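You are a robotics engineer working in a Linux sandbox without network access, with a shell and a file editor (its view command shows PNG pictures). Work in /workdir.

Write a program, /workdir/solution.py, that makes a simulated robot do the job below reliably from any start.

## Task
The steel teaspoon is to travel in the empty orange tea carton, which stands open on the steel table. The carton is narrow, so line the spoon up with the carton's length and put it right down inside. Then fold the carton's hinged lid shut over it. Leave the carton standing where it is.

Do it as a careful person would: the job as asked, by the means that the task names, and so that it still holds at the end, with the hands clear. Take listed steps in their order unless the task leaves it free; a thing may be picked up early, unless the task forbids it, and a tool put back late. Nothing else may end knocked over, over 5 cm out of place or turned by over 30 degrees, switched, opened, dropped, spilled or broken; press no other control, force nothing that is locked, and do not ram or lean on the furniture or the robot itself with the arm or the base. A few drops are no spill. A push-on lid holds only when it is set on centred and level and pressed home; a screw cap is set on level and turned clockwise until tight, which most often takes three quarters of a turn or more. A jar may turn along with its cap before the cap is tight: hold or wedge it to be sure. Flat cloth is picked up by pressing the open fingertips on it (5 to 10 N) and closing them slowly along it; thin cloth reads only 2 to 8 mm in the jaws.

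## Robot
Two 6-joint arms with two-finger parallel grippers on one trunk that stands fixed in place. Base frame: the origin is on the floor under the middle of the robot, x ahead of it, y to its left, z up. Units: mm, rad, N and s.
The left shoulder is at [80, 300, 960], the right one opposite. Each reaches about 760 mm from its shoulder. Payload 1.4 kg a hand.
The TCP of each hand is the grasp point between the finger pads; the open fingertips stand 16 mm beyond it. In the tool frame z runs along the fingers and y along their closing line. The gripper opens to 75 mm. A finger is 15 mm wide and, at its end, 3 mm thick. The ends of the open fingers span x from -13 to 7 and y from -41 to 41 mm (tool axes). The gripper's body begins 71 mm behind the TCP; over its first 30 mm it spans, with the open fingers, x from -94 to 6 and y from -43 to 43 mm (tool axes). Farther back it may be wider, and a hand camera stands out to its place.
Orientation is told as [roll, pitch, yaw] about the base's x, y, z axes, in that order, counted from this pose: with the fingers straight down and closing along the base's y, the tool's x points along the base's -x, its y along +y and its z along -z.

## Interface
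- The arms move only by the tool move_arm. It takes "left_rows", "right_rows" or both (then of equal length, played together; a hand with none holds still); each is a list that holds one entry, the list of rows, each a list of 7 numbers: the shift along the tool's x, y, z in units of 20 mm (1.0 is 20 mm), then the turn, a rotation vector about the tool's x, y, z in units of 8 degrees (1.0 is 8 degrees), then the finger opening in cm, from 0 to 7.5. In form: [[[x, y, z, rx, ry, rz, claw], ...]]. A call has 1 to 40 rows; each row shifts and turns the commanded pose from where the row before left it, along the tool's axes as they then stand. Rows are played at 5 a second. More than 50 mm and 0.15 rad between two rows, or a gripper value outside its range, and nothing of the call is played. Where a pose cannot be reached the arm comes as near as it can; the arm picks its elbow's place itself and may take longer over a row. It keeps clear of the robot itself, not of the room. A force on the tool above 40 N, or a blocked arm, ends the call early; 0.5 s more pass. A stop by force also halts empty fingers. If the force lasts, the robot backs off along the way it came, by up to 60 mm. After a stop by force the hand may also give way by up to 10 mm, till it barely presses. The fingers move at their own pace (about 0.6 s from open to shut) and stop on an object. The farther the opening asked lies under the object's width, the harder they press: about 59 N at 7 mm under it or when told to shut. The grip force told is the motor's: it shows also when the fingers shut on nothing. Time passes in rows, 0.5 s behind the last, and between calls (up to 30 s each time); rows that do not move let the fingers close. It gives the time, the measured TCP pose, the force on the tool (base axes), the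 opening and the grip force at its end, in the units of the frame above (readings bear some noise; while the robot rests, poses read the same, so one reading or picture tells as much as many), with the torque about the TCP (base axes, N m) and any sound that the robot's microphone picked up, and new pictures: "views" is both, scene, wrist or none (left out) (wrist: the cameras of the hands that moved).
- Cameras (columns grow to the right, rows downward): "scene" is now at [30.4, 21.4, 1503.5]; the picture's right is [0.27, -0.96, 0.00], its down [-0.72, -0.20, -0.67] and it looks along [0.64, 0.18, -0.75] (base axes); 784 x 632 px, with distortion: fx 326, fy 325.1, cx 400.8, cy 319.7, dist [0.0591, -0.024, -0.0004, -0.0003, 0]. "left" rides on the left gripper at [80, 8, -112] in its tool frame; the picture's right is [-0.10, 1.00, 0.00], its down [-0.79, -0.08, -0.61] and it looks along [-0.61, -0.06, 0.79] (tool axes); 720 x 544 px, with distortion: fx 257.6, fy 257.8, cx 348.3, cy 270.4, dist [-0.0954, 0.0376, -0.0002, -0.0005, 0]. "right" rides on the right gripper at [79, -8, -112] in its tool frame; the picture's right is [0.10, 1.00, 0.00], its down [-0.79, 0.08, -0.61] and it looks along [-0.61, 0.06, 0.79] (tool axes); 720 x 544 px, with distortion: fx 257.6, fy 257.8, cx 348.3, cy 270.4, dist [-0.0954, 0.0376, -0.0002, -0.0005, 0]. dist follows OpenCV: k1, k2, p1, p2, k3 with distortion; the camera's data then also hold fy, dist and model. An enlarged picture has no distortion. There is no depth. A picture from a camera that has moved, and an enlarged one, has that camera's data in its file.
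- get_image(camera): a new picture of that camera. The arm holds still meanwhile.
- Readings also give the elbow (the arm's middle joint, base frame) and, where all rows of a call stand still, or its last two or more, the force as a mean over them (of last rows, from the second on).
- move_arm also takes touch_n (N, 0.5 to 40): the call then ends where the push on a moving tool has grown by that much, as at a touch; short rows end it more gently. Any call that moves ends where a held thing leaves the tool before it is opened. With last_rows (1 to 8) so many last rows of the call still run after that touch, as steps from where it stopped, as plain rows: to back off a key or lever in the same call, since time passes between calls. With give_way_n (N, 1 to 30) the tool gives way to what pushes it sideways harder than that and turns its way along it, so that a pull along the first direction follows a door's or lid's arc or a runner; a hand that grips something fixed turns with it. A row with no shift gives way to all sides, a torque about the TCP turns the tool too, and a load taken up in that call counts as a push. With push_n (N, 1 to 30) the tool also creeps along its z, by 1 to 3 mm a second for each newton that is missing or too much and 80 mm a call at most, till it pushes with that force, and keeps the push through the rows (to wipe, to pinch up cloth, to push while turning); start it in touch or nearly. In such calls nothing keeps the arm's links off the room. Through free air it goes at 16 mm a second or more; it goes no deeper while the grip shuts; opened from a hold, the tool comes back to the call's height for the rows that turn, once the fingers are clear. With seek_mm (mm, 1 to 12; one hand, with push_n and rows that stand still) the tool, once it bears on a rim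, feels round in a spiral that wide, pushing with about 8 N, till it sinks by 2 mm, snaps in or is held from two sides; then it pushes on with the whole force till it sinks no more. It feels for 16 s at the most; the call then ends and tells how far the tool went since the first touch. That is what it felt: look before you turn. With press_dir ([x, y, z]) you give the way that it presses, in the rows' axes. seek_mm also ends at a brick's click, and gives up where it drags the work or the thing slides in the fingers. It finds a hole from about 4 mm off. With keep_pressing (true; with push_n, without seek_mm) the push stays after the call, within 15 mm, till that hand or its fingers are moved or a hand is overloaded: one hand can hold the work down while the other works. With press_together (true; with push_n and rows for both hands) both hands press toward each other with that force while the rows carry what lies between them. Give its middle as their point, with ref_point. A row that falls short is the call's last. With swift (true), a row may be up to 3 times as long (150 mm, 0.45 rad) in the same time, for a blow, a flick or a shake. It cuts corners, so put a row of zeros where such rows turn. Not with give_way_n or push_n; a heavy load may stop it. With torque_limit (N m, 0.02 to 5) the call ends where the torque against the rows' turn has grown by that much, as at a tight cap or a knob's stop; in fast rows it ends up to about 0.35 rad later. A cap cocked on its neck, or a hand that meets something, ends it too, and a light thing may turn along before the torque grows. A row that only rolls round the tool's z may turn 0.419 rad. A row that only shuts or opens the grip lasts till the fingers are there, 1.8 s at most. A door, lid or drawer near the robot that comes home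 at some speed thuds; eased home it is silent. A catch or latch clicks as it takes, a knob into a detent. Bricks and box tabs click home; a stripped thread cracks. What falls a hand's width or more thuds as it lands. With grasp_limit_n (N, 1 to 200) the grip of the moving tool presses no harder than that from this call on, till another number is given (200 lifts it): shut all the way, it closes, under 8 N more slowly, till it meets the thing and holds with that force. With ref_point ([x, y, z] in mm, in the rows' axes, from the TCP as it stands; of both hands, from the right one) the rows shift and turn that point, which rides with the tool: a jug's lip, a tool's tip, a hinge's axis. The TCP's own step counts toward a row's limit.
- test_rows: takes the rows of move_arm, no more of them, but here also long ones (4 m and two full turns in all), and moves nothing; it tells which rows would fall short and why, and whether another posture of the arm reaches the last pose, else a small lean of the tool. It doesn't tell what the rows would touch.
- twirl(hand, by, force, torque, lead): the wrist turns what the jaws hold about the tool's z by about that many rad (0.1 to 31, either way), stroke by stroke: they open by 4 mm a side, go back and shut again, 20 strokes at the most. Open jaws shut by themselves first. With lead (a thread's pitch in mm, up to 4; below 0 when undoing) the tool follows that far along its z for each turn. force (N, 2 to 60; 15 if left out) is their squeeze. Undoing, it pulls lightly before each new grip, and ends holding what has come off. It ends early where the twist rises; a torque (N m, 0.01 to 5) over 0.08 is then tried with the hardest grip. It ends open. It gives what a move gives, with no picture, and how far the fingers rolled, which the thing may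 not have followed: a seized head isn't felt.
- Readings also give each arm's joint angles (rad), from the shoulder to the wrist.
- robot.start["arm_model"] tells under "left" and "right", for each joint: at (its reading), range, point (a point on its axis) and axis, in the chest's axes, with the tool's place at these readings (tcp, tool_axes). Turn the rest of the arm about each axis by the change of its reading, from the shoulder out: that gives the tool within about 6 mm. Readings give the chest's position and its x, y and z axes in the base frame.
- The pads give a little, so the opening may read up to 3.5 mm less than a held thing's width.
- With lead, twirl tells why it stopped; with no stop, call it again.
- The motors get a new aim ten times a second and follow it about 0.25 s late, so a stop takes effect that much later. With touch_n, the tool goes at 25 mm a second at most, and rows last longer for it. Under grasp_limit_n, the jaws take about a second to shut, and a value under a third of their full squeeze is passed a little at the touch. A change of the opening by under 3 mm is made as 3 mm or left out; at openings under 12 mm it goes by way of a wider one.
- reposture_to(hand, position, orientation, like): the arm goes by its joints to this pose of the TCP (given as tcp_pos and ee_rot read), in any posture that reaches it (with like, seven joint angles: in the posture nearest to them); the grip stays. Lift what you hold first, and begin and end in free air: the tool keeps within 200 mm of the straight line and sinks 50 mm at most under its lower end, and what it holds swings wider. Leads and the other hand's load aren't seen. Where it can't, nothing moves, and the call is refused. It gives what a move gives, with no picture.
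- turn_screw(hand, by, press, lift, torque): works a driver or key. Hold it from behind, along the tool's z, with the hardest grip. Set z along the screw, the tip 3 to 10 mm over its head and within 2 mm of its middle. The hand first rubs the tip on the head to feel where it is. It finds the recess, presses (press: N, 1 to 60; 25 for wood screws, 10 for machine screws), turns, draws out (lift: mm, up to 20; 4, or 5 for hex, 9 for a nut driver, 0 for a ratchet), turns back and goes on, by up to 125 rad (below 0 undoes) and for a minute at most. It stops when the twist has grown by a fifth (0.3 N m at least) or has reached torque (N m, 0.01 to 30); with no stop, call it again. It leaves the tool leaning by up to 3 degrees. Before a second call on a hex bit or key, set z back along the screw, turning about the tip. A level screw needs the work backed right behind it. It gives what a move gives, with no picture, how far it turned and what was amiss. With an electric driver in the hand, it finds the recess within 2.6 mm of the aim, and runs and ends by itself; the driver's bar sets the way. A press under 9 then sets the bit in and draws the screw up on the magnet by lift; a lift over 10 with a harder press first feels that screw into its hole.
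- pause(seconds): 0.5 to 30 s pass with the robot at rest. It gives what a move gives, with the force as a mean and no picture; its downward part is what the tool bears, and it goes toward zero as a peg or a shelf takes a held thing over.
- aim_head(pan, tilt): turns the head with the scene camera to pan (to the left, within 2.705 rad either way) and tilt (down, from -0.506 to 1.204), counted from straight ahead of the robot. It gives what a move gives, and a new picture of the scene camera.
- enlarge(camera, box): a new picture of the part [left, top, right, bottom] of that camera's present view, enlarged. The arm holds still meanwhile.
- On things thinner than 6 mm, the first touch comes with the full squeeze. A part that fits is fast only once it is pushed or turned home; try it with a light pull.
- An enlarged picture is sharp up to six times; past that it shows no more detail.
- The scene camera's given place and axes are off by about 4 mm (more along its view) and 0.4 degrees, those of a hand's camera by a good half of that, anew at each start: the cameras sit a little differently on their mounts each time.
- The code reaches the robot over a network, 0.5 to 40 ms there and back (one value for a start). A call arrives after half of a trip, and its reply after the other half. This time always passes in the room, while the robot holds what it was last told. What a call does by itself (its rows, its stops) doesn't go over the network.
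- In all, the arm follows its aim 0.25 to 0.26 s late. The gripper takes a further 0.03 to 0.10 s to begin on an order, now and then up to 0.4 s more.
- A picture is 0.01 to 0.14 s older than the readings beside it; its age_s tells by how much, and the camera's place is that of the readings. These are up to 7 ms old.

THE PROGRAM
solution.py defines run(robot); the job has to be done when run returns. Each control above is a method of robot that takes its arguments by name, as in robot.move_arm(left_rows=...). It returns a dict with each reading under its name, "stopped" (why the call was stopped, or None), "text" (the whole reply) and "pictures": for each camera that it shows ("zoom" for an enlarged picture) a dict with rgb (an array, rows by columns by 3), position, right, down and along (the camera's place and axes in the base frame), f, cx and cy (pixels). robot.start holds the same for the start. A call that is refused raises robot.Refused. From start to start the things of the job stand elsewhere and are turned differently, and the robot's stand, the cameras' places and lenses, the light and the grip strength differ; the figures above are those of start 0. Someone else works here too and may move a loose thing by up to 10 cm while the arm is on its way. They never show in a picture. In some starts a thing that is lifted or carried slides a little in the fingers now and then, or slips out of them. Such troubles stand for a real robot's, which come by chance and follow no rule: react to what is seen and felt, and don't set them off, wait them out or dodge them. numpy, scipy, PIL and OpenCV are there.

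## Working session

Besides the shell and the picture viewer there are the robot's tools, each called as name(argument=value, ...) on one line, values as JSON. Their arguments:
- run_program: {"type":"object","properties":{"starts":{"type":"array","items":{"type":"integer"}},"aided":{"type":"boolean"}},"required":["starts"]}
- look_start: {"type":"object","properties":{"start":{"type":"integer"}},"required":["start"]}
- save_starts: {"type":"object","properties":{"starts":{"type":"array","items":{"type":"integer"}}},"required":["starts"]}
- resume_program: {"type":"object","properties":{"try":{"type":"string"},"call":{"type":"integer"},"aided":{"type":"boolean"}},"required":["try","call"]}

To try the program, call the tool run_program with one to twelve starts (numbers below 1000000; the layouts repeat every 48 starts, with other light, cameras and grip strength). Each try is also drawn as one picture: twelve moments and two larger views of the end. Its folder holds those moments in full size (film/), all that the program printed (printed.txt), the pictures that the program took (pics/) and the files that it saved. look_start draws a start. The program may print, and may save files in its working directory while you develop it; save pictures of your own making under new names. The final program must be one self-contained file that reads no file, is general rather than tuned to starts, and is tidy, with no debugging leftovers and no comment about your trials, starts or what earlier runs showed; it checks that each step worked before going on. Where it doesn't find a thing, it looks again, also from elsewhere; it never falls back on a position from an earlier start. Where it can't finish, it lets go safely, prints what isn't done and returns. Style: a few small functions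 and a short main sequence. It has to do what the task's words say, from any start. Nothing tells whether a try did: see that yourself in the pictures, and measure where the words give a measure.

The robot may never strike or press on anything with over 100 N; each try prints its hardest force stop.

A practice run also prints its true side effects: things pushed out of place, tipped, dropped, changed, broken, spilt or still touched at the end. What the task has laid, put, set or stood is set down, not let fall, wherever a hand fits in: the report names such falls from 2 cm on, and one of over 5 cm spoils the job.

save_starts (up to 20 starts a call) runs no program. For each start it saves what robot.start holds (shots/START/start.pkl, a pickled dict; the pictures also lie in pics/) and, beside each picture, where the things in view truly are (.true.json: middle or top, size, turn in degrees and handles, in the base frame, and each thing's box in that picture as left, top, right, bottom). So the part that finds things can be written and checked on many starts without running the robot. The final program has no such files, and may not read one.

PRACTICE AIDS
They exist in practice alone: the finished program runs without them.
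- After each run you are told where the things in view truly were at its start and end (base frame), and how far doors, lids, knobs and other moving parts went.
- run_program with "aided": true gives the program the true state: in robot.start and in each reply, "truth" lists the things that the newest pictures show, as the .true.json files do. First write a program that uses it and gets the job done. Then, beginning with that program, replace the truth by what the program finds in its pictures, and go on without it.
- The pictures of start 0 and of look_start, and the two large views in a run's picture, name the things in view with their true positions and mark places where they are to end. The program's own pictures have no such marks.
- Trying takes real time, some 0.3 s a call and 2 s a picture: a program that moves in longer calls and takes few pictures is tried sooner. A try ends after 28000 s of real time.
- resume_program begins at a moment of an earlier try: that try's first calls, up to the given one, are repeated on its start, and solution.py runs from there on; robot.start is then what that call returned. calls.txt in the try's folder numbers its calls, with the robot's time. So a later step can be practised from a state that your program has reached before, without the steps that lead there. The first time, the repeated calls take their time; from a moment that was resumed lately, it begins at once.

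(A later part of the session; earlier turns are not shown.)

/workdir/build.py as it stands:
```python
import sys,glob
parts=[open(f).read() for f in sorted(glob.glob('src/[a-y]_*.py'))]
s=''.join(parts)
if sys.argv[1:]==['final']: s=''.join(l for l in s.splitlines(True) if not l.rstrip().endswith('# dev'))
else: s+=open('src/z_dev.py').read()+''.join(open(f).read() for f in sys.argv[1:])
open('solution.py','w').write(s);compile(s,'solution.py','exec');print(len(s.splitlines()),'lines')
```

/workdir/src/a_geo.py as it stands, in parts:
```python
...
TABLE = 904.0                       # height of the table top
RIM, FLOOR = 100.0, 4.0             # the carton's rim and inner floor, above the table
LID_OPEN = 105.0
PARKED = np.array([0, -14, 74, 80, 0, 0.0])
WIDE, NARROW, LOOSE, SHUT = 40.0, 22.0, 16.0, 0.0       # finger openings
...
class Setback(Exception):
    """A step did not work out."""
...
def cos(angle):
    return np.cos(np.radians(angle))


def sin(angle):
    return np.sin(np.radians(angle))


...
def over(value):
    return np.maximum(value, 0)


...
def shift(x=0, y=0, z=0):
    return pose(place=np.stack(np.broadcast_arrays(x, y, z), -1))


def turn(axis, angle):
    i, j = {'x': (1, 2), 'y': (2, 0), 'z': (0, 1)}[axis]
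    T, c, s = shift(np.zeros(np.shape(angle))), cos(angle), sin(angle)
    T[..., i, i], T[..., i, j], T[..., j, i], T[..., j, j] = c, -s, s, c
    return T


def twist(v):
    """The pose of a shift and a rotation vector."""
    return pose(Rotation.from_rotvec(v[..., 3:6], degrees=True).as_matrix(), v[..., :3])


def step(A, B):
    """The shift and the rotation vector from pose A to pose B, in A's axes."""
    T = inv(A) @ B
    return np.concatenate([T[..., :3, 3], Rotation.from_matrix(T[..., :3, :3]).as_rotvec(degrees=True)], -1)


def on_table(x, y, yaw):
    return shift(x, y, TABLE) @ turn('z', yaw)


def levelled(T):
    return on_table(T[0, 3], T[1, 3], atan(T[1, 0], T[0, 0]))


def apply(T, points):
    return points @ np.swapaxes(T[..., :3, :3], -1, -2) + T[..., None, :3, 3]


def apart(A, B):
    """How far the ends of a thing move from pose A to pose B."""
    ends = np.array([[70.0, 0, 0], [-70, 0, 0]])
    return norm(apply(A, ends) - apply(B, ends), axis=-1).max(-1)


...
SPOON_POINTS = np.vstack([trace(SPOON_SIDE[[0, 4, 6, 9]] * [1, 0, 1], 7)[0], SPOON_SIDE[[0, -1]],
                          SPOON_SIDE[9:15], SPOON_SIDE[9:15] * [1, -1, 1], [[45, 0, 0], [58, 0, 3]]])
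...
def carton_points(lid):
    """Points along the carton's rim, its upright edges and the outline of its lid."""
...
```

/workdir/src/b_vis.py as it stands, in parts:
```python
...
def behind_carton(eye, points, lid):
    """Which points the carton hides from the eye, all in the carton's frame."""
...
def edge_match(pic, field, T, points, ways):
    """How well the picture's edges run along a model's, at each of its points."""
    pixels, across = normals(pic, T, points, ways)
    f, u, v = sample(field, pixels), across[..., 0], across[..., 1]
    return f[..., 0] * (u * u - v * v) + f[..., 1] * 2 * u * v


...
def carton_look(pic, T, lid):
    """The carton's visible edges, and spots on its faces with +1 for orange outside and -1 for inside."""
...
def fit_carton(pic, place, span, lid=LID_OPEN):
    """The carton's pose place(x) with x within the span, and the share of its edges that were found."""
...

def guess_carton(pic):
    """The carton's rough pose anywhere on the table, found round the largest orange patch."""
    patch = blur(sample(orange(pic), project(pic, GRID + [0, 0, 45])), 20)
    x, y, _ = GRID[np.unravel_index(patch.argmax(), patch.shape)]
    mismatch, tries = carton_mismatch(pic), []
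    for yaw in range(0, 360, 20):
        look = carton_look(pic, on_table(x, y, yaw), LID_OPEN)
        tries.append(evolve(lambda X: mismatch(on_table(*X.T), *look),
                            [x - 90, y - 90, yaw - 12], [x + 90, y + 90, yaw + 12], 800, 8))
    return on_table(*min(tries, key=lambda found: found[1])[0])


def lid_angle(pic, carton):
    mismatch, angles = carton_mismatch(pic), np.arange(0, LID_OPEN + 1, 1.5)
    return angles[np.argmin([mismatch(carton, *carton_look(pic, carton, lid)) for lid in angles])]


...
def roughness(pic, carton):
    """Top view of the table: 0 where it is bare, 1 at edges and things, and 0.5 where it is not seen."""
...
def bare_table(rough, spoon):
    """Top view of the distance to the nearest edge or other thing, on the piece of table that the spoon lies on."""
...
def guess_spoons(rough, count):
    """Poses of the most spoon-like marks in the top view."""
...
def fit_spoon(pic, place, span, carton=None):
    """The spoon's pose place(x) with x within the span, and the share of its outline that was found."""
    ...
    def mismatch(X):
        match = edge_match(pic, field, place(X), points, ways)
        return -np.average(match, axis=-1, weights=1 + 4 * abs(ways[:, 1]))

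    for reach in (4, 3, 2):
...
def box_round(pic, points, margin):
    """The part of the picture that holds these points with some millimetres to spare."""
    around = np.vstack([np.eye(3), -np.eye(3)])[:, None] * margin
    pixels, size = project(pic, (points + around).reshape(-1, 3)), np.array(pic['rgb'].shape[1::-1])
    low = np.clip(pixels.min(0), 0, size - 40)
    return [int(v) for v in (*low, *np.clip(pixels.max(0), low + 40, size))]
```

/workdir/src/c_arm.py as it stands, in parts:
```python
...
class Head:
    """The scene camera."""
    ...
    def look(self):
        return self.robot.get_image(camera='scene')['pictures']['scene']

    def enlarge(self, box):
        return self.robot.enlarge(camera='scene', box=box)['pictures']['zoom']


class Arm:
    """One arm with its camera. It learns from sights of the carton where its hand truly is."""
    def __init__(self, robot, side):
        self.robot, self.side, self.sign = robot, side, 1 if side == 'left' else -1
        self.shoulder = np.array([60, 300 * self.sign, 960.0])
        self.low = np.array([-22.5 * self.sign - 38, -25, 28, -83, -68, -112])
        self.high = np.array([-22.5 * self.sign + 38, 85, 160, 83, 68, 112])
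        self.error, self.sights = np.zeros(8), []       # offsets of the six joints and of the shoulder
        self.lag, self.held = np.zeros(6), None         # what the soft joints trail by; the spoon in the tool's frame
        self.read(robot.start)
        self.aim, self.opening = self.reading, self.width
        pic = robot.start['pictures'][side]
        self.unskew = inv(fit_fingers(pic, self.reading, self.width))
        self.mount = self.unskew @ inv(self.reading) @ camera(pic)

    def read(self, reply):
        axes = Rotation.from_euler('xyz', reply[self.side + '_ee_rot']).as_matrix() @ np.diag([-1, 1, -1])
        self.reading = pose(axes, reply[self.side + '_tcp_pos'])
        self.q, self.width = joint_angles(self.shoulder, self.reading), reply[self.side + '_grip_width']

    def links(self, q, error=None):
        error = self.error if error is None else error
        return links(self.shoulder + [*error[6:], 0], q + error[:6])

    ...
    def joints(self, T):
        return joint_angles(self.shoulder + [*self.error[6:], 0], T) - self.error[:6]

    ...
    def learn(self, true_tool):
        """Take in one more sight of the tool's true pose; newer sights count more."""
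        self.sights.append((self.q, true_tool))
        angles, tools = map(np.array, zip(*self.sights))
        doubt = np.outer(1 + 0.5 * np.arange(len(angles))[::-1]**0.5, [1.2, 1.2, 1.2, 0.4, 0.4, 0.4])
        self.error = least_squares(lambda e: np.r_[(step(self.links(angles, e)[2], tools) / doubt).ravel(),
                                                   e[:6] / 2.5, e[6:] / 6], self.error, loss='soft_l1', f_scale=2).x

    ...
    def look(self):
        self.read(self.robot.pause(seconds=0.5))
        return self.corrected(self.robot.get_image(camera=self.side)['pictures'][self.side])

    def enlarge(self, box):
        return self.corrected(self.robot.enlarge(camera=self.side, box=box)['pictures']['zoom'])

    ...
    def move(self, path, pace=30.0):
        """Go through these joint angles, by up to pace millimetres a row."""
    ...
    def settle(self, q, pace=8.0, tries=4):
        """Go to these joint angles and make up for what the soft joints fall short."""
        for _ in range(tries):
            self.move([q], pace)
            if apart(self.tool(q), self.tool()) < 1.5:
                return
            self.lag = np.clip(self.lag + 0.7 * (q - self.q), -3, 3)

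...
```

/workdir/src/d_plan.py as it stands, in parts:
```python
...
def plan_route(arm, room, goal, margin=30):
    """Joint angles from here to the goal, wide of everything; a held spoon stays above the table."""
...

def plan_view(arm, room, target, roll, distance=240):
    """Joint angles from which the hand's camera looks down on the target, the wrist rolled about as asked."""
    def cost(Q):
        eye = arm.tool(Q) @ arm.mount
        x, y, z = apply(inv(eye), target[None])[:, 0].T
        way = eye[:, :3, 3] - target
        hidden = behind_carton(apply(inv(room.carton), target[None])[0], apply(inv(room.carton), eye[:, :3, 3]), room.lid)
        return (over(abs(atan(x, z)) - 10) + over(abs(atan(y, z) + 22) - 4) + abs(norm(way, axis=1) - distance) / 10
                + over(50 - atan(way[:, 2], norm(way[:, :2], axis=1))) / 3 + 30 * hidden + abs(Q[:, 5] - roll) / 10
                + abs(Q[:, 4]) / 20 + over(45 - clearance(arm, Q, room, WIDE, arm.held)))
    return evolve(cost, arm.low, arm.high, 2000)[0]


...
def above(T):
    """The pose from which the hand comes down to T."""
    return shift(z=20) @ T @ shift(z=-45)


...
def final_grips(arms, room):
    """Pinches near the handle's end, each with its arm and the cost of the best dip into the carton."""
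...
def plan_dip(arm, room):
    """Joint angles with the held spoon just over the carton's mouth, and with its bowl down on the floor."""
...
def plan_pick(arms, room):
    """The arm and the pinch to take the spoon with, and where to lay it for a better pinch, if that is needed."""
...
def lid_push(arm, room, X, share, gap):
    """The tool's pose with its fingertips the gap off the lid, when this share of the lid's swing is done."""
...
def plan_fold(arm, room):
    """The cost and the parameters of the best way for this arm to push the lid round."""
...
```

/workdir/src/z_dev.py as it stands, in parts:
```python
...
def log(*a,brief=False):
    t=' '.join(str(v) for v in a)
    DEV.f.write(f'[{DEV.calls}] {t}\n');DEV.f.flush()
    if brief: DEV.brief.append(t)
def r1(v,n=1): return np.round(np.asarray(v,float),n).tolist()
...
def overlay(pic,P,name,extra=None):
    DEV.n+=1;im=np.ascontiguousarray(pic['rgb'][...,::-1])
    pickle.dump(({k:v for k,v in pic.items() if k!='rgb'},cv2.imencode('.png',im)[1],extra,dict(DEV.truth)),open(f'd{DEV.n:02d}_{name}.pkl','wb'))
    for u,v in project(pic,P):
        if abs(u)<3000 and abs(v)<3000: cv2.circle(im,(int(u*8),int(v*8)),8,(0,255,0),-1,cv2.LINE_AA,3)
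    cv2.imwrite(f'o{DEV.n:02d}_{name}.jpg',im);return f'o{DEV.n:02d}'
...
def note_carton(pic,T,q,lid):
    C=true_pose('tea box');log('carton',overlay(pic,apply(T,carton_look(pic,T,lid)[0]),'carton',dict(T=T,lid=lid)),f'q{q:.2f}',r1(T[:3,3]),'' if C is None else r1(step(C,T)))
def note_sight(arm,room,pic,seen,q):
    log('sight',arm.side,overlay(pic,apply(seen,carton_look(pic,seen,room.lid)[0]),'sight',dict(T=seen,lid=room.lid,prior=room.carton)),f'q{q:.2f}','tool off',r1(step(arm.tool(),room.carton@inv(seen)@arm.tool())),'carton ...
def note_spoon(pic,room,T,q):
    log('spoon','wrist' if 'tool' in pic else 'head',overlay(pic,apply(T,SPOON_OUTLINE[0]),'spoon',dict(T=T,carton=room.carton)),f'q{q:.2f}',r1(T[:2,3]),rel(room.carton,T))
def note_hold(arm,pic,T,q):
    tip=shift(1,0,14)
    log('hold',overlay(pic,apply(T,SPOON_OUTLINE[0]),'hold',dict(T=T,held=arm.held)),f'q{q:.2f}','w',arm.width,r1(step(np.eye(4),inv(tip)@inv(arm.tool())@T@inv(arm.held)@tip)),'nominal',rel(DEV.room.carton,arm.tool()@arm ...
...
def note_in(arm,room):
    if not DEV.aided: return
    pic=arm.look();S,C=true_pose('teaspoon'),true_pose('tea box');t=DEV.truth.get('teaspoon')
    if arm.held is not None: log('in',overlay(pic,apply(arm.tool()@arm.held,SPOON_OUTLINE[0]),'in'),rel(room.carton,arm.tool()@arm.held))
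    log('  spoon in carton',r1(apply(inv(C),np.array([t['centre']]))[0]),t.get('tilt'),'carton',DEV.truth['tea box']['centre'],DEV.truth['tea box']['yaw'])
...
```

View /workdir/view/a.png

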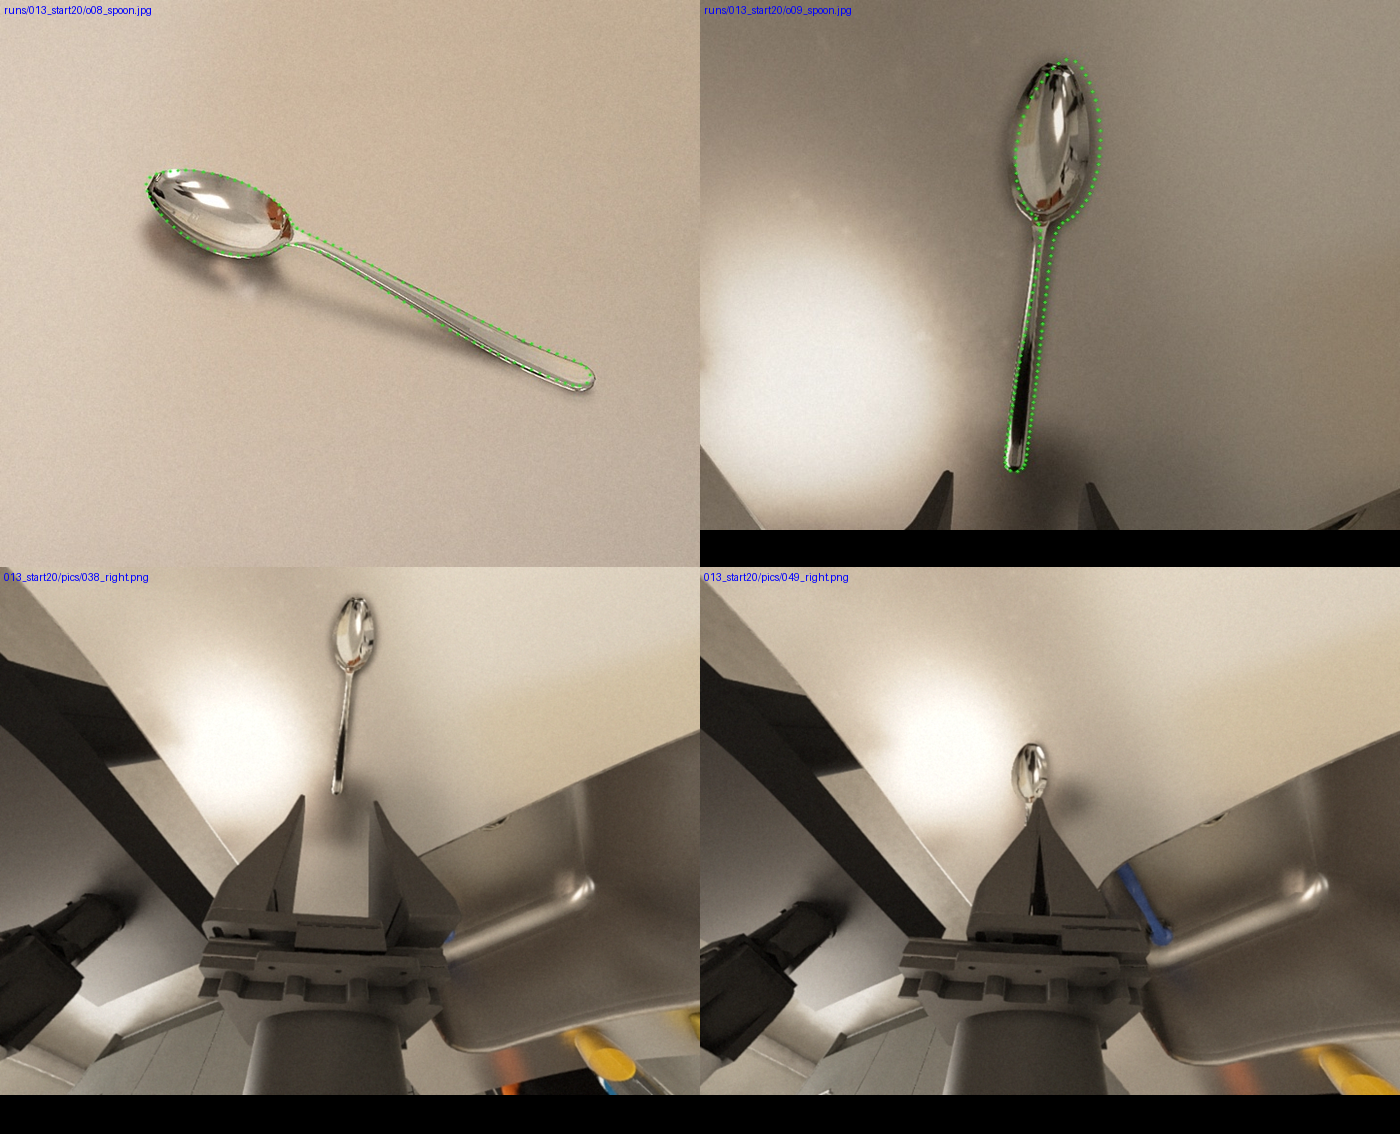

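```bash
cd /workdir && python - <<'EOF'
import re
def sub(f,a,b):
    s=open(f).read();assert s.count(a)==1,(f,a,s.count(a));open(f,'w').write(s.replace(a,b))
sub('src/c_arm.py',"np.zeros(8), []","np.zeros(9), []")
sub('src/c_arm.py',"self.shoulder + [*error[6:], 0]","self.shoulder + error[6:]")
sub('src/c_arm.py',"self.shoulder + [*self.error[6:], 0]","self.shoulder + self.error[6:]")
sub('src/c_arm.py',"newer sights count more","sights from postures like this one count more")
sub('src/c_arm.py',"np.outer(1 + 0.5 * np.arange(len(angles))[::-1]**0.5, [1.2, 1.2, 1.2, 0.4, 0.4, 0.4])","np.outer(1 + 1.5 * np.tanh(norm(angles - self.q, axis=1) / 30), [0.8, 0.8, 0.8, 0.2, 0.2, 0.2])")
sub('src/c_arm.py',"e[6:] / 6]","e[6:] / 10]")
sub('src/d_plan.py','''def plan_view(arm, room, target, roll, distance=240):
    """Joint angles from which the hand's camera looks down on the target, the wrist rolled about as asked."""''','''def plan_view(arm, room, target, side=0, roll=0, distance=240):
    """Joint angles from which the hand's camera looks down on the target, the wrist bent about as asked."""''')
sub('src/d_plan.py','''        hidden = behind_carton(apply(inv(room.carton), target[None])[0], apply(inv(room.carton), eye[:, :3, 3]), room.lid)
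''','''        local = apply(inv(room.carton), eye[:, :3, 3])
        hidden = behind_carton(apply(inv(room.carton), target[None])[0], local, room.lid)
        off_lid = abs((local[:, 1] - 29) * sin(room.lid) + (local[:, 2] - RIM) * cos(room.lid))
''')
sub('src/d_plan.py',"+ abs(Q[:, 4]) / 20 + over(45","+ abs(Q[:, 4] - side) / 8 + over(55 - off_lid) / 2 + over(45")
EOF
cat > src/e_task.py <<'EOF'


# ---------------------------------------------------------------- finding things

def travel(arm, room, goal):
    arm.lag = np.zeros(6)
    if abs(goal - arm.q).max() > 3:
        arm.move(plan_route(arm, room, goal))


def sight_carton(eye, room):
    """The carton's pose anywhere in view, or None."""
    pic = eye.look()
    rough = guess_carton(pic, room.lid)
    close = eye.enlarge(box_round(pic, apply(rough, carton_points(room.lid)), 35))
    T, quality = fit_carton(close, lambda x: rough @ shift(*x.T[:3]) @ turn('z', x.T[3]), np.array([16, 16, 8, 8.0]), room.lid)
    note_carton(close, T, quality, room.lid)  # dev
    ray = T[:3, 3] - close['position']
    return levelled(shift(*ray * (TABLE - T[2, 3]) / ray[2]) @ T) if quality > 0.7 else None


def find_carton(head, room):
    for pan in (None, 0.2, -0.2, 0.6):
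        if pan is not None:
            head.robot.aim_head(pan=pan, tilt=0.85)
        carton = sight_carton(head, room)
        if carton is not None:
            return carton
    raise Setback('the carton was not found')


def sight_hand(arm, room, span):
    """Learn where the hand truly is from how its camera sees the carton; tells whether it saw it."""
    pic, tool, seen = arm.look(), arm.tool(), room.carton

    def place(x):
        return tool @ twist(x) @ inv(tool) @ seen

    seen, quality = fit_carton(pic, place, np.repeat(span, 3), room.lid)
    first = quality  # dev
    close = arm.enlarge(box_round(pic, apply(seen, carton_points(room.lid)), 20))
    seen, quality = fit_carton(close, place, np.repeat([3, 1.5], 3), room.lid)
    note_sight(arm, room, close, seen, quality, first)  # dev
    if quality > 0.7:
        arm.learn(room.carton @ inv(seen) @ tool)
    return quality > 0.7


def calibrate(arm, room):
    """Learn the arm's errors from sights of the carton."""
    arm.sights, arm.error = [], np.zeros(9)
    for side, roll in ((20, -60), (-20, 60), (0, 0), (-20, -80), (20, 80), (0, 30)):
        travel(arm, room, plan_view(arm, room, room.carton[:3, 3] + [0, 0, 70], side, roll))
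        sight_hand(arm, room, (10.0, 4.0) if arm.sights else (18.0, 8.0))
        if len(arm.sights) == 3:
            return
    raise Setback(f'the {arm.side} camera does not see the carton where it was')


def survey(head, arms, room):
    """Find the carton and measure the arms against it, anew if it has been moved."""
    for _ in range(4):
        carton = find_carton(head, room)
        if room.carton is not None and apart(carton, room.carton) < 4 and all(len(arm.sights) > 2 for arm in arms):
            return
        room.carton, room.grips = carton, None
        for arm in arms:
            calibrate(arm, room)
            travel(arm, room, PARKED)
    raise Setback('the carton does not keep its place')


def refit_spoon(eye, pic, room, rough):
    """The spoon's pose near a rough one, from an enlarged picture, or None."""
    close = eye.enlarge(box_round(pic, apply(rough, SPOON_POINTS), 40))
    T, quality = fit_spoon(close, lambda x: rough @ shift(*x.T[:2]) @ turn('z', x.T[2]), np.array([25, 18, 14.0]), room.carton)
    note_spoon(close, room, T, quality)  # dev
    return T if quality > 0.55 else None


def sight_spoon(eye, room):
    """The spoon's pose anywhere in view, or None."""
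    pic = eye.look()
    fits = (refit_spoon(eye, pic, room, guess) for guess in guess_spoons(roughness(pic, room.carton), 3))
    return next((spoon for spoon in fits if spoon is not None), None)


def find_spoon(head, arms, room):
    """Look for the spoon from the head, and then from the hands, behind the carton above all."""
    spoon, home = sight_spoon(head, room), room.carton[:3, 3]
    behind = home + 130 * (home * [1, 1, 0]) / norm(home[:2])
    for target, arm in product((behind, np.array([520, -100, TABLE])), arms[::-1]):
        if spoon is None:
            travel(arm, room, plan_view(arm, room, target, distance=280))
            spoon = sight_spoon(arm, room)
            travel(arm, room, PARKED)
    return spoon


# ---------------------------------------------------------------- the job

def check_hold(arm):
    """Measure how the spoon now sits in the fingers."""
    pic = arm.look()
    if not 1.5 < arm.width < 14:
        arm.held = None
        raise Setback('the spoon is not in the fingers')
    tip = arm.tool() @ shift(1, 0, 14)
    close = arm.enlarge(box_round(pic, apply(arm.tool() @ arm.held, SPOON_POINTS), 25))
    T, quality = fit_spoon(close, lambda x: tip @ twist(x) @ inv(tip) @ arm.tool() @ arm.held, np.array([8, 1.5, 4, 4, 15, 4.0]))
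    note_hold(arm, close, T, quality)  # dev


def touch_down(arm, T):
    """Lower the hand to T, and on till the table bears it."""
    for height in (22, 14, 7):
        arm.settle(arm.joints(shift(z=height) @ T @ shift(z=-height / 2)), tries=1)
    for depth in range(0, 13, 3):
        arm.move([arm.joints(shift(z=-depth) @ T)], 4)
        if arm.tool()[2, 3] > T[2, 3] - depth + 3:
            break
    log('touch', depth, r1(arm.tool()[:3, 3] - T[:3, 3]), 'tool axes', r1(step(T, arm.tool())))  # dev


def lift_off(arm):
    T = arm.tool()
    arm.lag = np.zeros(6)
    arm.move([arm.joints(shift(z=15) @ T), arm.joints(shift(z=8) @ above(T))], 10)


def pick(arm, room, grip):
    arm.grip(WIDE)
    travel(arm, room, arm.joints(above(room.spoon @ grip)))
    spoon = refit_spoon(arm, arm.look(), room, room.spoon)
    if spoon is None:
        raise Setback('the spoon is not where it was')
    room.spoon = spoon
    arm.grip(NARROW)
    touch_down(arm, spoon @ grip)
    arm.grip(SHUT)
    arm.held = inv(grip)
    lift_off(arm)
    check_hold(arm)


def lay(arm, room, T):
    travel(arm, room, arm.joints(above(T)))
    touch_down(arm, shift(z=4) @ T)
    arm.grip(NARROW)
    arm.held = None
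    lift_off(arm)


def lower_into_carton(arm, room):
    mouth, bottom = (arm.tool(q) for q in plan_dip(arm, room))
    travel(arm, room, arm.joints(mouth))
    check_hold(arm)
    if not sight_hand(arm, room, (7.0, 2.5)):
        raise Setback('the carton is not where it was')
    way = np.linspace(arm.joints(mouth), arm.joints(bottom), 6)
    for q in way[:-1]:
        arm.settle(q, tries=2)
    arm.settle(way[-1])
    sight_hand(arm, room, (4.0, 1.5))  # dev
    note_in(arm, room)  # dev
    arm.grip(LOOSE)
    arm.held, room.stowed = None, True
    note_in(arm, room)  # dev
    for q in way[-2::-1]:
        arm.settle(q, tries=1)


def move_spoon(head, arms, room):
    """Take the spoon into the carton, or to a place where it can be gripped for that."""
    room.spoon = find_spoon(head, arms, room)
    if room.spoon is None:
        raise Setback('the spoon was not found')
    room.bare = bare_table(roughness(head.look(), room.carton), room.spoon)
    room.grips = room.grips or final_grips(arms, room)
    arm, grip, put = plan_pick(arms, room)
    pick(arm, room, grip)
    if put is None:
        lower_into_carton(arm, room)
    else:
        lay(arm, room, put)
    travel(arm, room, PARKED)


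def fold_lid(head, arms, room):
    _, arm, x = min((plan_fold(arm, room) for arm in arms), key=lambda plan: plan[0])
    arm.grip(SHUT)
    travel(arm, room, arm.joints(lid_push(arm, room, x, 0, 18)))
    sight_hand(arm, room, (7.0, 2.5))
    for share in np.linspace(0, 0.9, 7):
        arm.settle(arm.joints(lid_push(arm, room, x, share, 1)), 5, tries=1)
    arm.move([arm.joints(lid_push(arm, room, x, 1, gap)) for gap in (0, -4)], 1.5)
    arm.move([arm.joints(lid_push(arm, room, x, 1, 20))], 8)
    room.lid = 0
    travel(arm, room, PARKED)
    pic = head.look()
    close = head.enlarge(box_round(pic, apply(room.carton, carton_points(LID_OPEN)), 35))
    room.lid = lid_angle(close, room.carton)
    note_lid(close, room)  # dev


def run(robot):
    head, arms = Head(robot), [Arm(robot, 'left'), Arm(robot, 'right')]
    room = SimpleNamespace(carton=None, lid=LID_OPEN, spoon=None, bare=None, grips=None, stowed=False)
    for arm in arms:
        arm.opening = WIDE
        arm.move([PARKED])
    for _ in range(7):
        try:
            survey(head, arms, room)
            if room.stowed:
                fold_lid(head, arms, room)
                return
            move_spoon(head, arms, room)
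        except Setback as trouble:
            log('SETBACK', trouble, brief=True)  # dev
            if any(arm.held is not None for arm in arms):
                return
            for arm in arms:
                travel(arm, room, PARKED)
EOF
python - <<'EOF'
def sub(f,a,b):
    s=open(f).read();assert s.count(a)==1,(f,a,s.count(a));open(f,'w').write(s.replace(a,b))
sub('/workdir/src/b_vis.py',"def guess_carton(pic):","def guess_carton(pic, lid):")
sub('/workdir/src/b_vis.py',"carton_look(pic, on_table(x, y, yaw), LID_OPEN)","carton_look(pic, on_table(x, y, yaw), lid)")
sub('/workdir/src/z_dev.py',"def note_sight(arm,room,pic,seen,q):","def note_lid(pic,room): log('LID',room.lid,overlay(pic,apply(room.carton,carton_look(pic,room.carton,room.lid)[0]),'lid',dict(T=room.carton,lid=room.lid)),brief=True)\ndef note_sight(arm,room,pic,seen,q,q0):")
sub('/workdir/src/z_dev.py',"f'q{q:.2f}','tool off'","f'q{q0:.2f} {q:.2f}','tool off'")
sub('/workdir/src/b_vis.py','''        match = edge_match(pic, field, place(X), points, ways)
        return -np.average(match, axis=-1, weights=1 + 4 * abs(ways[:, 1]))''','''        match = edge_match(pic, field, place(X), points, ways)
        beyond = edge_match(pic, field, place(X), points + 2.5 * np.cross([0, 0, 1], ways), ways)
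        return np.average(0.7 * over(beyond) - match, axis=-1, weights=1 + 4 * abs(ways[:, 1]))''')
EOF
python build.py
```

```text
1065 lines
```

run_program(starts=[0,1,3,20], aided=true)

```text
start 0: the program ran to its end; ended at 189 s after 139 calls; force stops 0; side effects: teaspoon is still touched; picture: runs/015_start0/film.png
truly, at the start (base frame, mm): teaspoon middle [466.0, -77.0, 911.0], turned 22.0 degrees; tea box middle [619.0, 1.0, 954.0], turned 84.0 degrees; tea box lid middle [582.0, 6.0, 1036.0], turned to 105.0 degrees (shut 0.0, open 105.0); can opener head middle [245.0, 443.0, 917.0], slid to -0.0 (shut 0.0, open 100.0); can opener crank middle [153.0, 443.0, 1017.0], turned to 0.0 degrees (shut 0.0, open 360.0); red jar lid middle [548.0, 366.0, 907.0], turned -90.0 degrees
truly, at the end (base frame, mm): teaspoon middle [475.0, -18.0, 1329.0], turned -31.0 degrees; tea box middle [619.0, 1.0, 954.0], turned 84.0 degrees; tea box lid middle [582.0, 6.0, 1036.0], turned to 105.0 degrees (shut 0.0, open 105.0); can opener crank middle [153.0, 443.0, 1017.0], turned to 0.0 degrees (shut 0.0, open 360.0); can opener head middle [245.0, 443.0, 917.0], slid to -0.0 (shut 0.0, open 100.0); red jar lid middle [548.0, 366.0, 907.0], turned -90.0 degrees
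truly, parts that move: tea box lid turns from 0 (shut) to 105 (open) degrees: 105 at the start, 105 to 105 on the way, 105 at the end; can opener head slides from 0 (shut) to 100 (open) mm: -0 at the start, -0 to -0 on the way, -0 at the end; can opener crank turns from 0 (shut) to 360 (open) degrees: 0 at the start, 0 to 0 on the way, 0 at the end; silver drive wheel turns from 0 (shut) to 360 (open) degrees: 0 at the start, 0 to 0 on the way, 0 at the end
PICK 75 (dir 89 best 60 n2001) r f180 s-16 p-16 l0 [380.0, -89.0] | SETBACK the spoon is not in the fingers | PICK 77 (dir 89 best 60 n2001) l f0 s-15 p-24 l-5 [440.0, -30.0] | PICK 60 (dir 60 best 60 n2001) r f0 s-54 p24 l-0  | SETBACK the spoon is not where it was | PICK 60 (dir 60 best 60 n2001) r f0 s-54 p24 l-0  | SETBACK the spoon is not where it was | PICK 60 (dir 60 best 60 n2001) r f0 s-54 p24 l-0  | DIP 59 way 14 end 180 [65.0, -12.0, -6.0, 67.0, 4.0, 0.0] clear [6.0, 12.0, 11.0, 30.0, 86.0, 144.0, 197.0] | SETBACK the carton is not where it was | cpu 28 calls 139

start 1: the program ran to its end; ended at 98 s after 66 calls; force stops 0; side effects: teaspoon is still touched; picture: runs/015_start1/film.png
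truly, at the start (base frame, mm): teaspoon middle [442.0, -10.0, 911.0], turned -159.0 degrees; tea box middle [668.0, 157.0, 954.0], turned 45.0 degrees; tea box lid middle [642.0, 184.0, 1036.0], turned to 105.0 degrees (shut 0.0, open 105.0); red jar lid middle [596.0, 450.0, 907.0], turned -90.0 degrees; can opener head middle [245.0, 693.0, 917.0], slid to -0.0 (shut 0.0, open 100.0); can opener crank middle [153.0, 693.0, 1017.0], turned to 0.0 degrees (shut 0.0, open 360.0)
truly, at the end (base frame, mm): teaspoon middle [641.0, 132.0, 1128.0], turned -116.0 degrees; tea box middle [668.0, 157.0, 954.0], turned 45.0 degrees; tea box lid middle [642.0, 184.0, 1036.0], turned to 105.0 degrees (shut 0.0, open 105.0); red jar lid middle [596.0, 450.0, 907.0], turned -90.0 degrees
truly, parts that move: tea box lid turns from 0 (shut) to 105 (open) degrees: 105 at the start, 105 to 105 on the way, 105 at the end; can opener head slides from 0 (shut) to 100 (open) mm: -0 at the start, -0 to -0 on the way, -0 at the end; can opener crank turns from 0 (shut) to 360 (open) degrees: 0 at the start, 0 to 0 on the way, 0 at the end
PICK 56 (dir 56 best 56 n2001) r f0 s-56 p24 l-0  | DIP 55 way 5 end 180 [61.0, -7.0, -16.0, 67.0, -3.0, 0.0] clear [6.0, 11.0, 12.0, 13.0, 19.0, 26.0, 32.0] | SETBACK the carton is not where it was | cpu 16 calls 66

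start 3: the program ran to its end; ended at 75 s after 48 calls; force stops 0; side effects: none; picture: runs/015_start3/film.png
truly, at the start (base frame, mm): teaspoon middle [672.0, -182.0, 911.0], turned 128.0 degrees; tea box middle [631.0, 95.0, 954.0], turned 42.0 degrees; tea box lid middle [606.0, 123.0, 1036.0], turned to 105.0 degrees (shut 0.0, open 105.0); can opener head middle [295.0, 643.0, 917.0], slid to -0.0 (shut 0.0, open 100.0); red jar lid middle [727.0, 400.0, 907.0], turned -90.0 degrees
truly, at the end (base frame, mm): teaspoon middle [670.0, -186.0, 911.0], turned 128.0 degrees; tea box middle [631.0, 95.0, 954.0], turned 42.0 degrees; tea box lid middle [606.0, 123.0, 1036.0], turned to 105.0 degrees (shut 0.0, open 105.0); can opener crank middle [203.0, 643.0, 1017.0], turned to 0.0 degrees (shut 0.0, open 360.0); steel drain cover middle [902.0, -508.0, 907.0], turned -90.0 degrees; silver drive wheel middle [320.0, 643.0, 953.0], turned to 0.0 degrees (shut 0.0, open 360.0); can opener head middle [295.0, 643.0, 917.0], slid to -0.0 (shut 0.0, open 100.0)
truly, parts that move: tea box lid turns from 0 (shut) to 105 (open) degrees: 105 at the start, 105 to 105 on the way, 105 at the end; can opener head slides from 0 (shut) to 100 (open) mm: -0 at the start, -0 to -0 on the way, -0 at the end; can opener crank turns from 0 (shut) to 360 (open) degrees: 0 at the start, 0 to 0 on the way, 0 at the end; silver drive wheel turns from 0 (shut) to 360 (open) degrees: 0 at the start, 0 to 0 on the way, 0 at the end
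PICK 74 (dir inf best 47 n2001) r f0 s-25 p48 l-18 [530.0, -232.0] | STOP stopped in row 5 (right hand): the held thing left the tool; the commanded pose is now the measured one | SETBACK the right arm was stopped (stopped in row 5 (right hand): the held thing left the tool; the commanded pose is now the measured one) | cpu 13 calls 48

start 20: the program ran to its end; ended at 139 s after 99 calls; force stops 0; side effects: teaspoon is still touched; picture: runs/015_start20/film.png
truly, at the start (base frame, mm): teaspoon middle [456.0, -234.0, 911.0], turned 57.0 degrees; tea box middle [531.0, -30.0, 954.0], turned -7.0 degrees; tea box lid middle [536.0, 7.0, 1036.0], turned to 105.0 degrees (shut 0.0, open 105.0); red jar lid middle [548.0, 339.0, 907.0], turned -90.0 degrees; can opener head middle [245.0, 643.0, 917.0], slid to -0.0 (shut 0.0, open 100.0)
truly, at the end (base frame, mm): teaspoon middle [562.0, 5.0, 1181.0], turned 125.0 degrees; tea box middle [545.0, 46.0, 954.0], turned -4.0 degrees; tea box lid middle [549.0, 83.0, 1036.0], turned to 105.0 degrees (shut 0.0, open 105.0); red jar lid middle [548.0, 339.0, 907.0], turned -90.0 degrees; can opener head middle [245.0, 643.0, 917.0], slid to -0.0 (shut 0.0, open 100.0)
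truly, parts that move: tea box lid turns from 0 (shut) to 105 (open) degrees: 105 at the start, 105 to 105 on the way, 105 at the end; can opener head slides from 0 (shut) to 100 (open) mm: -0 at the start, -0 to -0 on the way, -0 at the end; can opener crank turns from 0 (shut) to 360 (open) degrees: 0 at the start, 0 to 0 on the way, 0 at the end
SETBACK the right camera does not see the carton where it was | PICK 46 (dir 46 best 42 n2001) r f0 s-47 p-16 l-0  | DIP 48 way 9 end 180 [51.0, 5.0, -31.0, 67.0, 1.0, 0.0] clear [6.0, 15.0, 12.0, 14.0, 40.0, 61.0, 87.0] | SETBACK the carton is not where it was | cpu 21 calls 99
```

```bash
cd /workdir && cut -c1-170 runs/015_start0/log.txt | grep -v ' mv ' ; sed -n '/PICK 75/,/SETBACK/p' runs/015_start0/log.txt | cut -c1-120; tail -12 runs/015_start1/log.txt | cut -c1-200
```

```text
[4] carton o01 q0.85 [611.8, -1.6, 913.2] [-3.3, 6.9, 9.2, 0.0, 0.0, -0.3]
[8] sight left o02 q0.80 0.82 tool off [-4.6, 1.4, 6.5, -1.8, 0.5, -1.6] carton [-3.5, -2.0, 10.5, -2.3, -0.1, -0.9]
[12] sight left o03 q0.82 0.82 tool off [2.2, -0.5, 1.7, -0.2, 0.3, 0.4] carton [-4.2, 1.4, 1.1, 0.1, 0.5, 0.1]
[16] sight left o04 q0.69 0.66 tool off [-0.7, -13.8, 4.5, -5.0, 1.3, -0.7] carton [6.0, -6.8, 0.4, -4.7, -1.5, 1.7]
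[20] sight left o05 q0.86 0.83 tool off [1.6, -1.0, 0.2, -0.1, 0.4, -0.2] carton [3.7, -0.1, -1.7, -0.1, -0.4, 0.2]
[25] sight right o06 q0.94 0.81 tool off [5.2, 11.3, 4.4, -3.4, 2.1, 1.7] carton [21.8, 0.1, 16.3, -1.5, -2.8, 2.9]
[29] sight right o07 q0.78 0.80 tool off [0.4, 1.5, 1.8, -0.4, 0.7, 0.2] carton [-4.6, 2.6, -1.6, 0.2, 0.7, -0.3]
[33] sight right o08 q0.85 0.81 tool off [-1.3, -0.4, -1.5, 0.0, -0.1, 0.0] carton [2.2, -0.1, -1.0, 0.0, -0.0, 0.1]
[36] carton o09 q0.86 [611.8, -1.6, 913.1] [-3.3, 6.9, 9.1, 0.0, 0.0, -0.3]
[38] spoon head o10 q0.73 [468.5, -80.5] err [1.1, -1.3, 0.0] yaw 0.6 tilt est 0 true 0
[39] PICK 75 (dir 89 best 60 n2001) r f180 s-16 p-16 l0 [380.0, -89.0]
[44] spoon wrist o11 q0.86 [465.5, -80.0] err [-2.0, -0.8, 0.0] yaw 0.7 tilt est 0 true 0
[52] touch 9 [-0.6, 1.2, -3.4] tool axes [1.0, 1.3, 3.3, 0.0, -0.1, 0.2]
[56] SETBACK the spoon is not in the fingers
[59] carton o12 q0.86 [611.8, -1.6, 913.2] [-3.3, 6.9, 9.2, 0.0, 0.0, -0.3]
[61] spoon head o13 q0.23 [294.7, -48.7] err [-217.9, -42.4, 0.0] yaw 64.5 tilt est 0 true 5
[62] spoon head o14 q0.61 [514.5, -7.0] err [1.7, 0.4, 0.0] yaw -0.5 tilt est 0 true 5
[63] PICK 77 (dir 89 best 60 n2001) l f0 s-15 p-24 l-5 [440.0, -30.0]
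[68] spoon wrist o15 q0.86 [512.7, -9.6] err [-0.1, -2.2, 0.0] yaw -0.6 tilt est 0 true 5
[74] touch 3 [0.5, -1.0, 2.3] tool axes [0.8, 1.3, -2.0, -0.8, 0.2, -0.1]
[79] hold o16 q0.91 w 6.2 [-0.0, -0.1, 5.9, 2.9, 1.6, -1.0] nominal err [-1.2, -3.1, 2.2] yaw -2.1 tilt est 1 true 6 | fit err [0.7, -1.8, -2.8] yaw 0.1 tilt est 2 true 6
[85] touch 0 [1.6, 0.3, 3.3] tool axes [0.7, -1.5, -3.3, 0.3, 0.1, 0.3]
[90] carton o17 q0.89 [611.8, -1.6, 913.1] [-3.3, 6.9, 9.1, 0.0, 0.0, -0.3]
[92] spoon head o18 q0.68 [435.4, -52.0] err [-2.2, -1.9, 0.0] yaw -2.2 tilt est 0 true 18
[93] PICK 60 (dir 60 best 60 n2001) r f0 s-54 p24 l-0 
[98] spoon wrist o19 q0.50 [436.0, -51.2] err [-1.6, -1.1, 0.0] yaw -1.7 tilt est 0 true 18
[98] SETBACK the spoon is not where it was
[101] carton o20 q0.83 [611.7, -1.6, 913.2] [-3.3, 7.0, 9.2, 0.0, 0.0, -0.3]
[103] spoon head o21 q0.69 [435.1, -52.7] err [-2.5, -2.7, 0.0] yaw -2.5 tilt est 0 true 18
[104] PICK 60 (dir 60 best 60 n2001) r f0 s-54 p24 l-0 
[109] spoon wrist o22 q0.48 [436.4, -50.8] err [-1.2, -0.8, 0.0] yaw -1.6 tilt est 0 true 18
[109] SETBACK the spoon is not where it was
[112] carton o23 q0.86 [611.8, -1.6, 913.2] [-3.3, 6.9, 9.2, 0.0, 0.0, -0.3]
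[114] spoon head o24 q0.70 [435.1, -52.6] err [-2.5, -2.6, 0.0] yaw -2.5 tilt est 0 true 18
[115] PICK 60 (dir 60 best 60 n2001) r f0 s-54 p24 l-0 
[120] spoon wrist o25 q0.57 [435.7, -51.4] err [-1.8, -1.3, 0.0] yaw -1.8 tilt est 0 true 18
[127] touch 6 [-0.2, 0.7, -2.4] tool axes [0.4, 0.4, 2.5, 0.1, -0.3, -0.2]
[132] hold o26 q0.75 w 7.6 [-3.3, 1.6, 2.6, 10.1, -4.9, -5.6] nominal err [-0.3, -1.8, -1.7] yaw -2.7 tilt est 1 true 18 | fit err [-0.2, 2.2, -7.4] yaw -1.3 tilt est 11 
[132] DIP 59 way 14 end 180 [65.0, -12.0, -6.0, 67.0, 4.0, 0.0] clear [6.0, 12.0, 11.0, 30.0, 86.0, 144.0, 197.0]
[136] hold o27 q0.79 w 7.6 [-0.6, 0.8, 0.2, 14.0, -2.1, -8.1] nominal err [-0.7, -5.6, -3.0] yaw -7.0 tilt est 83 true 90 | fit err [-0.2, -3.8, -2.6] yaw 1.8 tilt est 90
[139] sight right o28 q0.00 0.00 tool off [-3.7, -3.1, -6.3, -1.0, 0.3, 2.4] carton [7.0, -16.2, 3.8, -2.1, -0.5, -1.6]
[139] SETBACK the carton is not where it was
[139] cpu 28 calls 139
[39] PICK 75 (dir 89 best 60 n2001) r f180 s-16 p-16 l0 [380.0, -89.0]
[40]    mv r 3 [319.0, -305.0, 1172.0] miss [2.4, 0.8, 1.5] 0.4 F [1.0, 0.0, 0.0] w 40.0  
[41]    mv r 14 [440.0, -95.0, 987.0] miss [0.2, -2.6, 2.6] 0.2 F [-6.0, -4.0, -4.0] w 40.0  
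[44] spoon wrist o11 q0.86 [465.5, -80.0] err [-2.0, -0.8, 0.0] yaw 0.7 tilt est 0 true 0
[45]    mv r 3 [441.0, -94.0, 986.0] miss [1.2, -1.9, 1.7] 0.2 F [-3.0, -2.0, -2.0] w 21.9  
[46]    mv r 5 [446.0, -91.0, 959.0] miss [1.3, -2.5, 5.8] 0.4 F [-1.0, -1.0, 2.0] w 21.9  
[47]    mv r 4 [446.0, -88.0, 942.0] miss [0.1, 0.2, 0.0] 0.3 F [1.0, 0.0, 2.0] w 21.9  
[48]    mv r 3 [447.0, -87.0, 932.0] miss [-0.2, 0.7, 1.0] 0.4 F [0.0, -0.0, 1.0] w 21.9  
[49]    mv r 4 [447.0, -87.0, 922.0] miss [-0.9, 0.5, 0.9] 0.2 F [0.0, -2.0, 2.0] w 21.9  
[50]    mv r 2 [447.0, -86.0, 918.0] miss [-0.7, 1.0, -0.1] 0.2 F [1.0, -0.0, 2.0] w 21.9  
[51]    mv r 2 [447.0, -86.0, 918.0] miss [-0.6, 1.1, 2.8] 0.2 F [4.0, 0.0, 5.0] w 21.9  
[52]    mv r 2 [447.0, -86.0, 918.0] miss [-0.6, 1.2, 5.6] 0.2 F [7.0, 3.0, 7.0] w 21.9  
[52] touch 9 [-0.6, 1.2, -3.4] tool axes [1.0, 1.3, 3.3, 0.0, -0.1, 0.2]
[53]    mv r 3 [448.0, -84.0, 918.0] miss [-0.0, 3.1, 5.7] 0.7 F [4.0, 2.0, 6.0] w 0.0  
[54]    mv r 10 [436.0, -90.0, 980.0] miss [0.2, -0.4, -9.2] 1.1 F [1.0, 0.0, -1.0] w 0.0  
[56] SETBACK the spoon is not in the fingers
[53]    mv r 2 [488.0, 6.0, 920.0] miss [0.6, 0.7, 1.6] 0.2 F [6.0, 5.0, 4.0] w 22.0  
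[54]    mv r 2 [487.0, 6.0, 920.0] miss [0.5, 0.7, 4.5] 0.4 F [5.0, 4.0, 6.0] w 22.0  
[54] touch 6 [0.5, 0.7, -1.5] tool axes [-0.1, 0.5, 1.7, -0.1, -0.3, 0.2]
[55]    mv r 3 [488.0, 6.0, 919.0] miss [1.1, 0.5, 4.5] 0.9 F [-2.0, -0.0, 2.0] w 7.8  
[56]    mv r 10 [473.0, -2.0, 981.0] miss [2.2, -1.3, -7.5] 1.1 F [2.0, 1.0, -1.0] w 7.8  
[59] hold o13 q0.83 w 7.8 [2.4, 0.8, 2.4, -1.9, 3.7, -0.6] nominal err [-3.3, 3.1, -1.9] yaw -1.7 tilt est 0 true 1 | fit err [-3.9, 2.2, -1.6] yaw -0.3 tilt est 4 true 1
[59] DIP 55 way 5 end 180 [61.0, -7.0, -16.0, 67.0, -3.0, 0.0] clear [6.0, 11.0, 12.0, 13.0, 19.0, 26.0, 32.0]
[60]    mv r 21 [640.0, 131.0, 1179.0] miss [0.3, -2.0, 2.8] 1.0 F [-4.0, -3.0, -1.0] w 7.8  
[63] hold o14 q0.56 w 7.8 [-0.3, -0.2, 0.1, -1.2, 0.7, 0.1] nominal err [0.2, 0.9, -0.4] yaw -4.0 tilt est 79 true 78 | fit err [0.3, -0.1, 0.2] yaw -2.5 tilt est 78 true 78
[66] sight right o15 q0.00 0.00 tool off [-1.9, 2.4, 2.9, -1.2, -2.3, 2.3] carton [-12.2, -14.0, -3.0, -2.1, 2.0, -1.8]
[66] SETBACK the carton is not where it was
[66] cpu 16 calls 66
```

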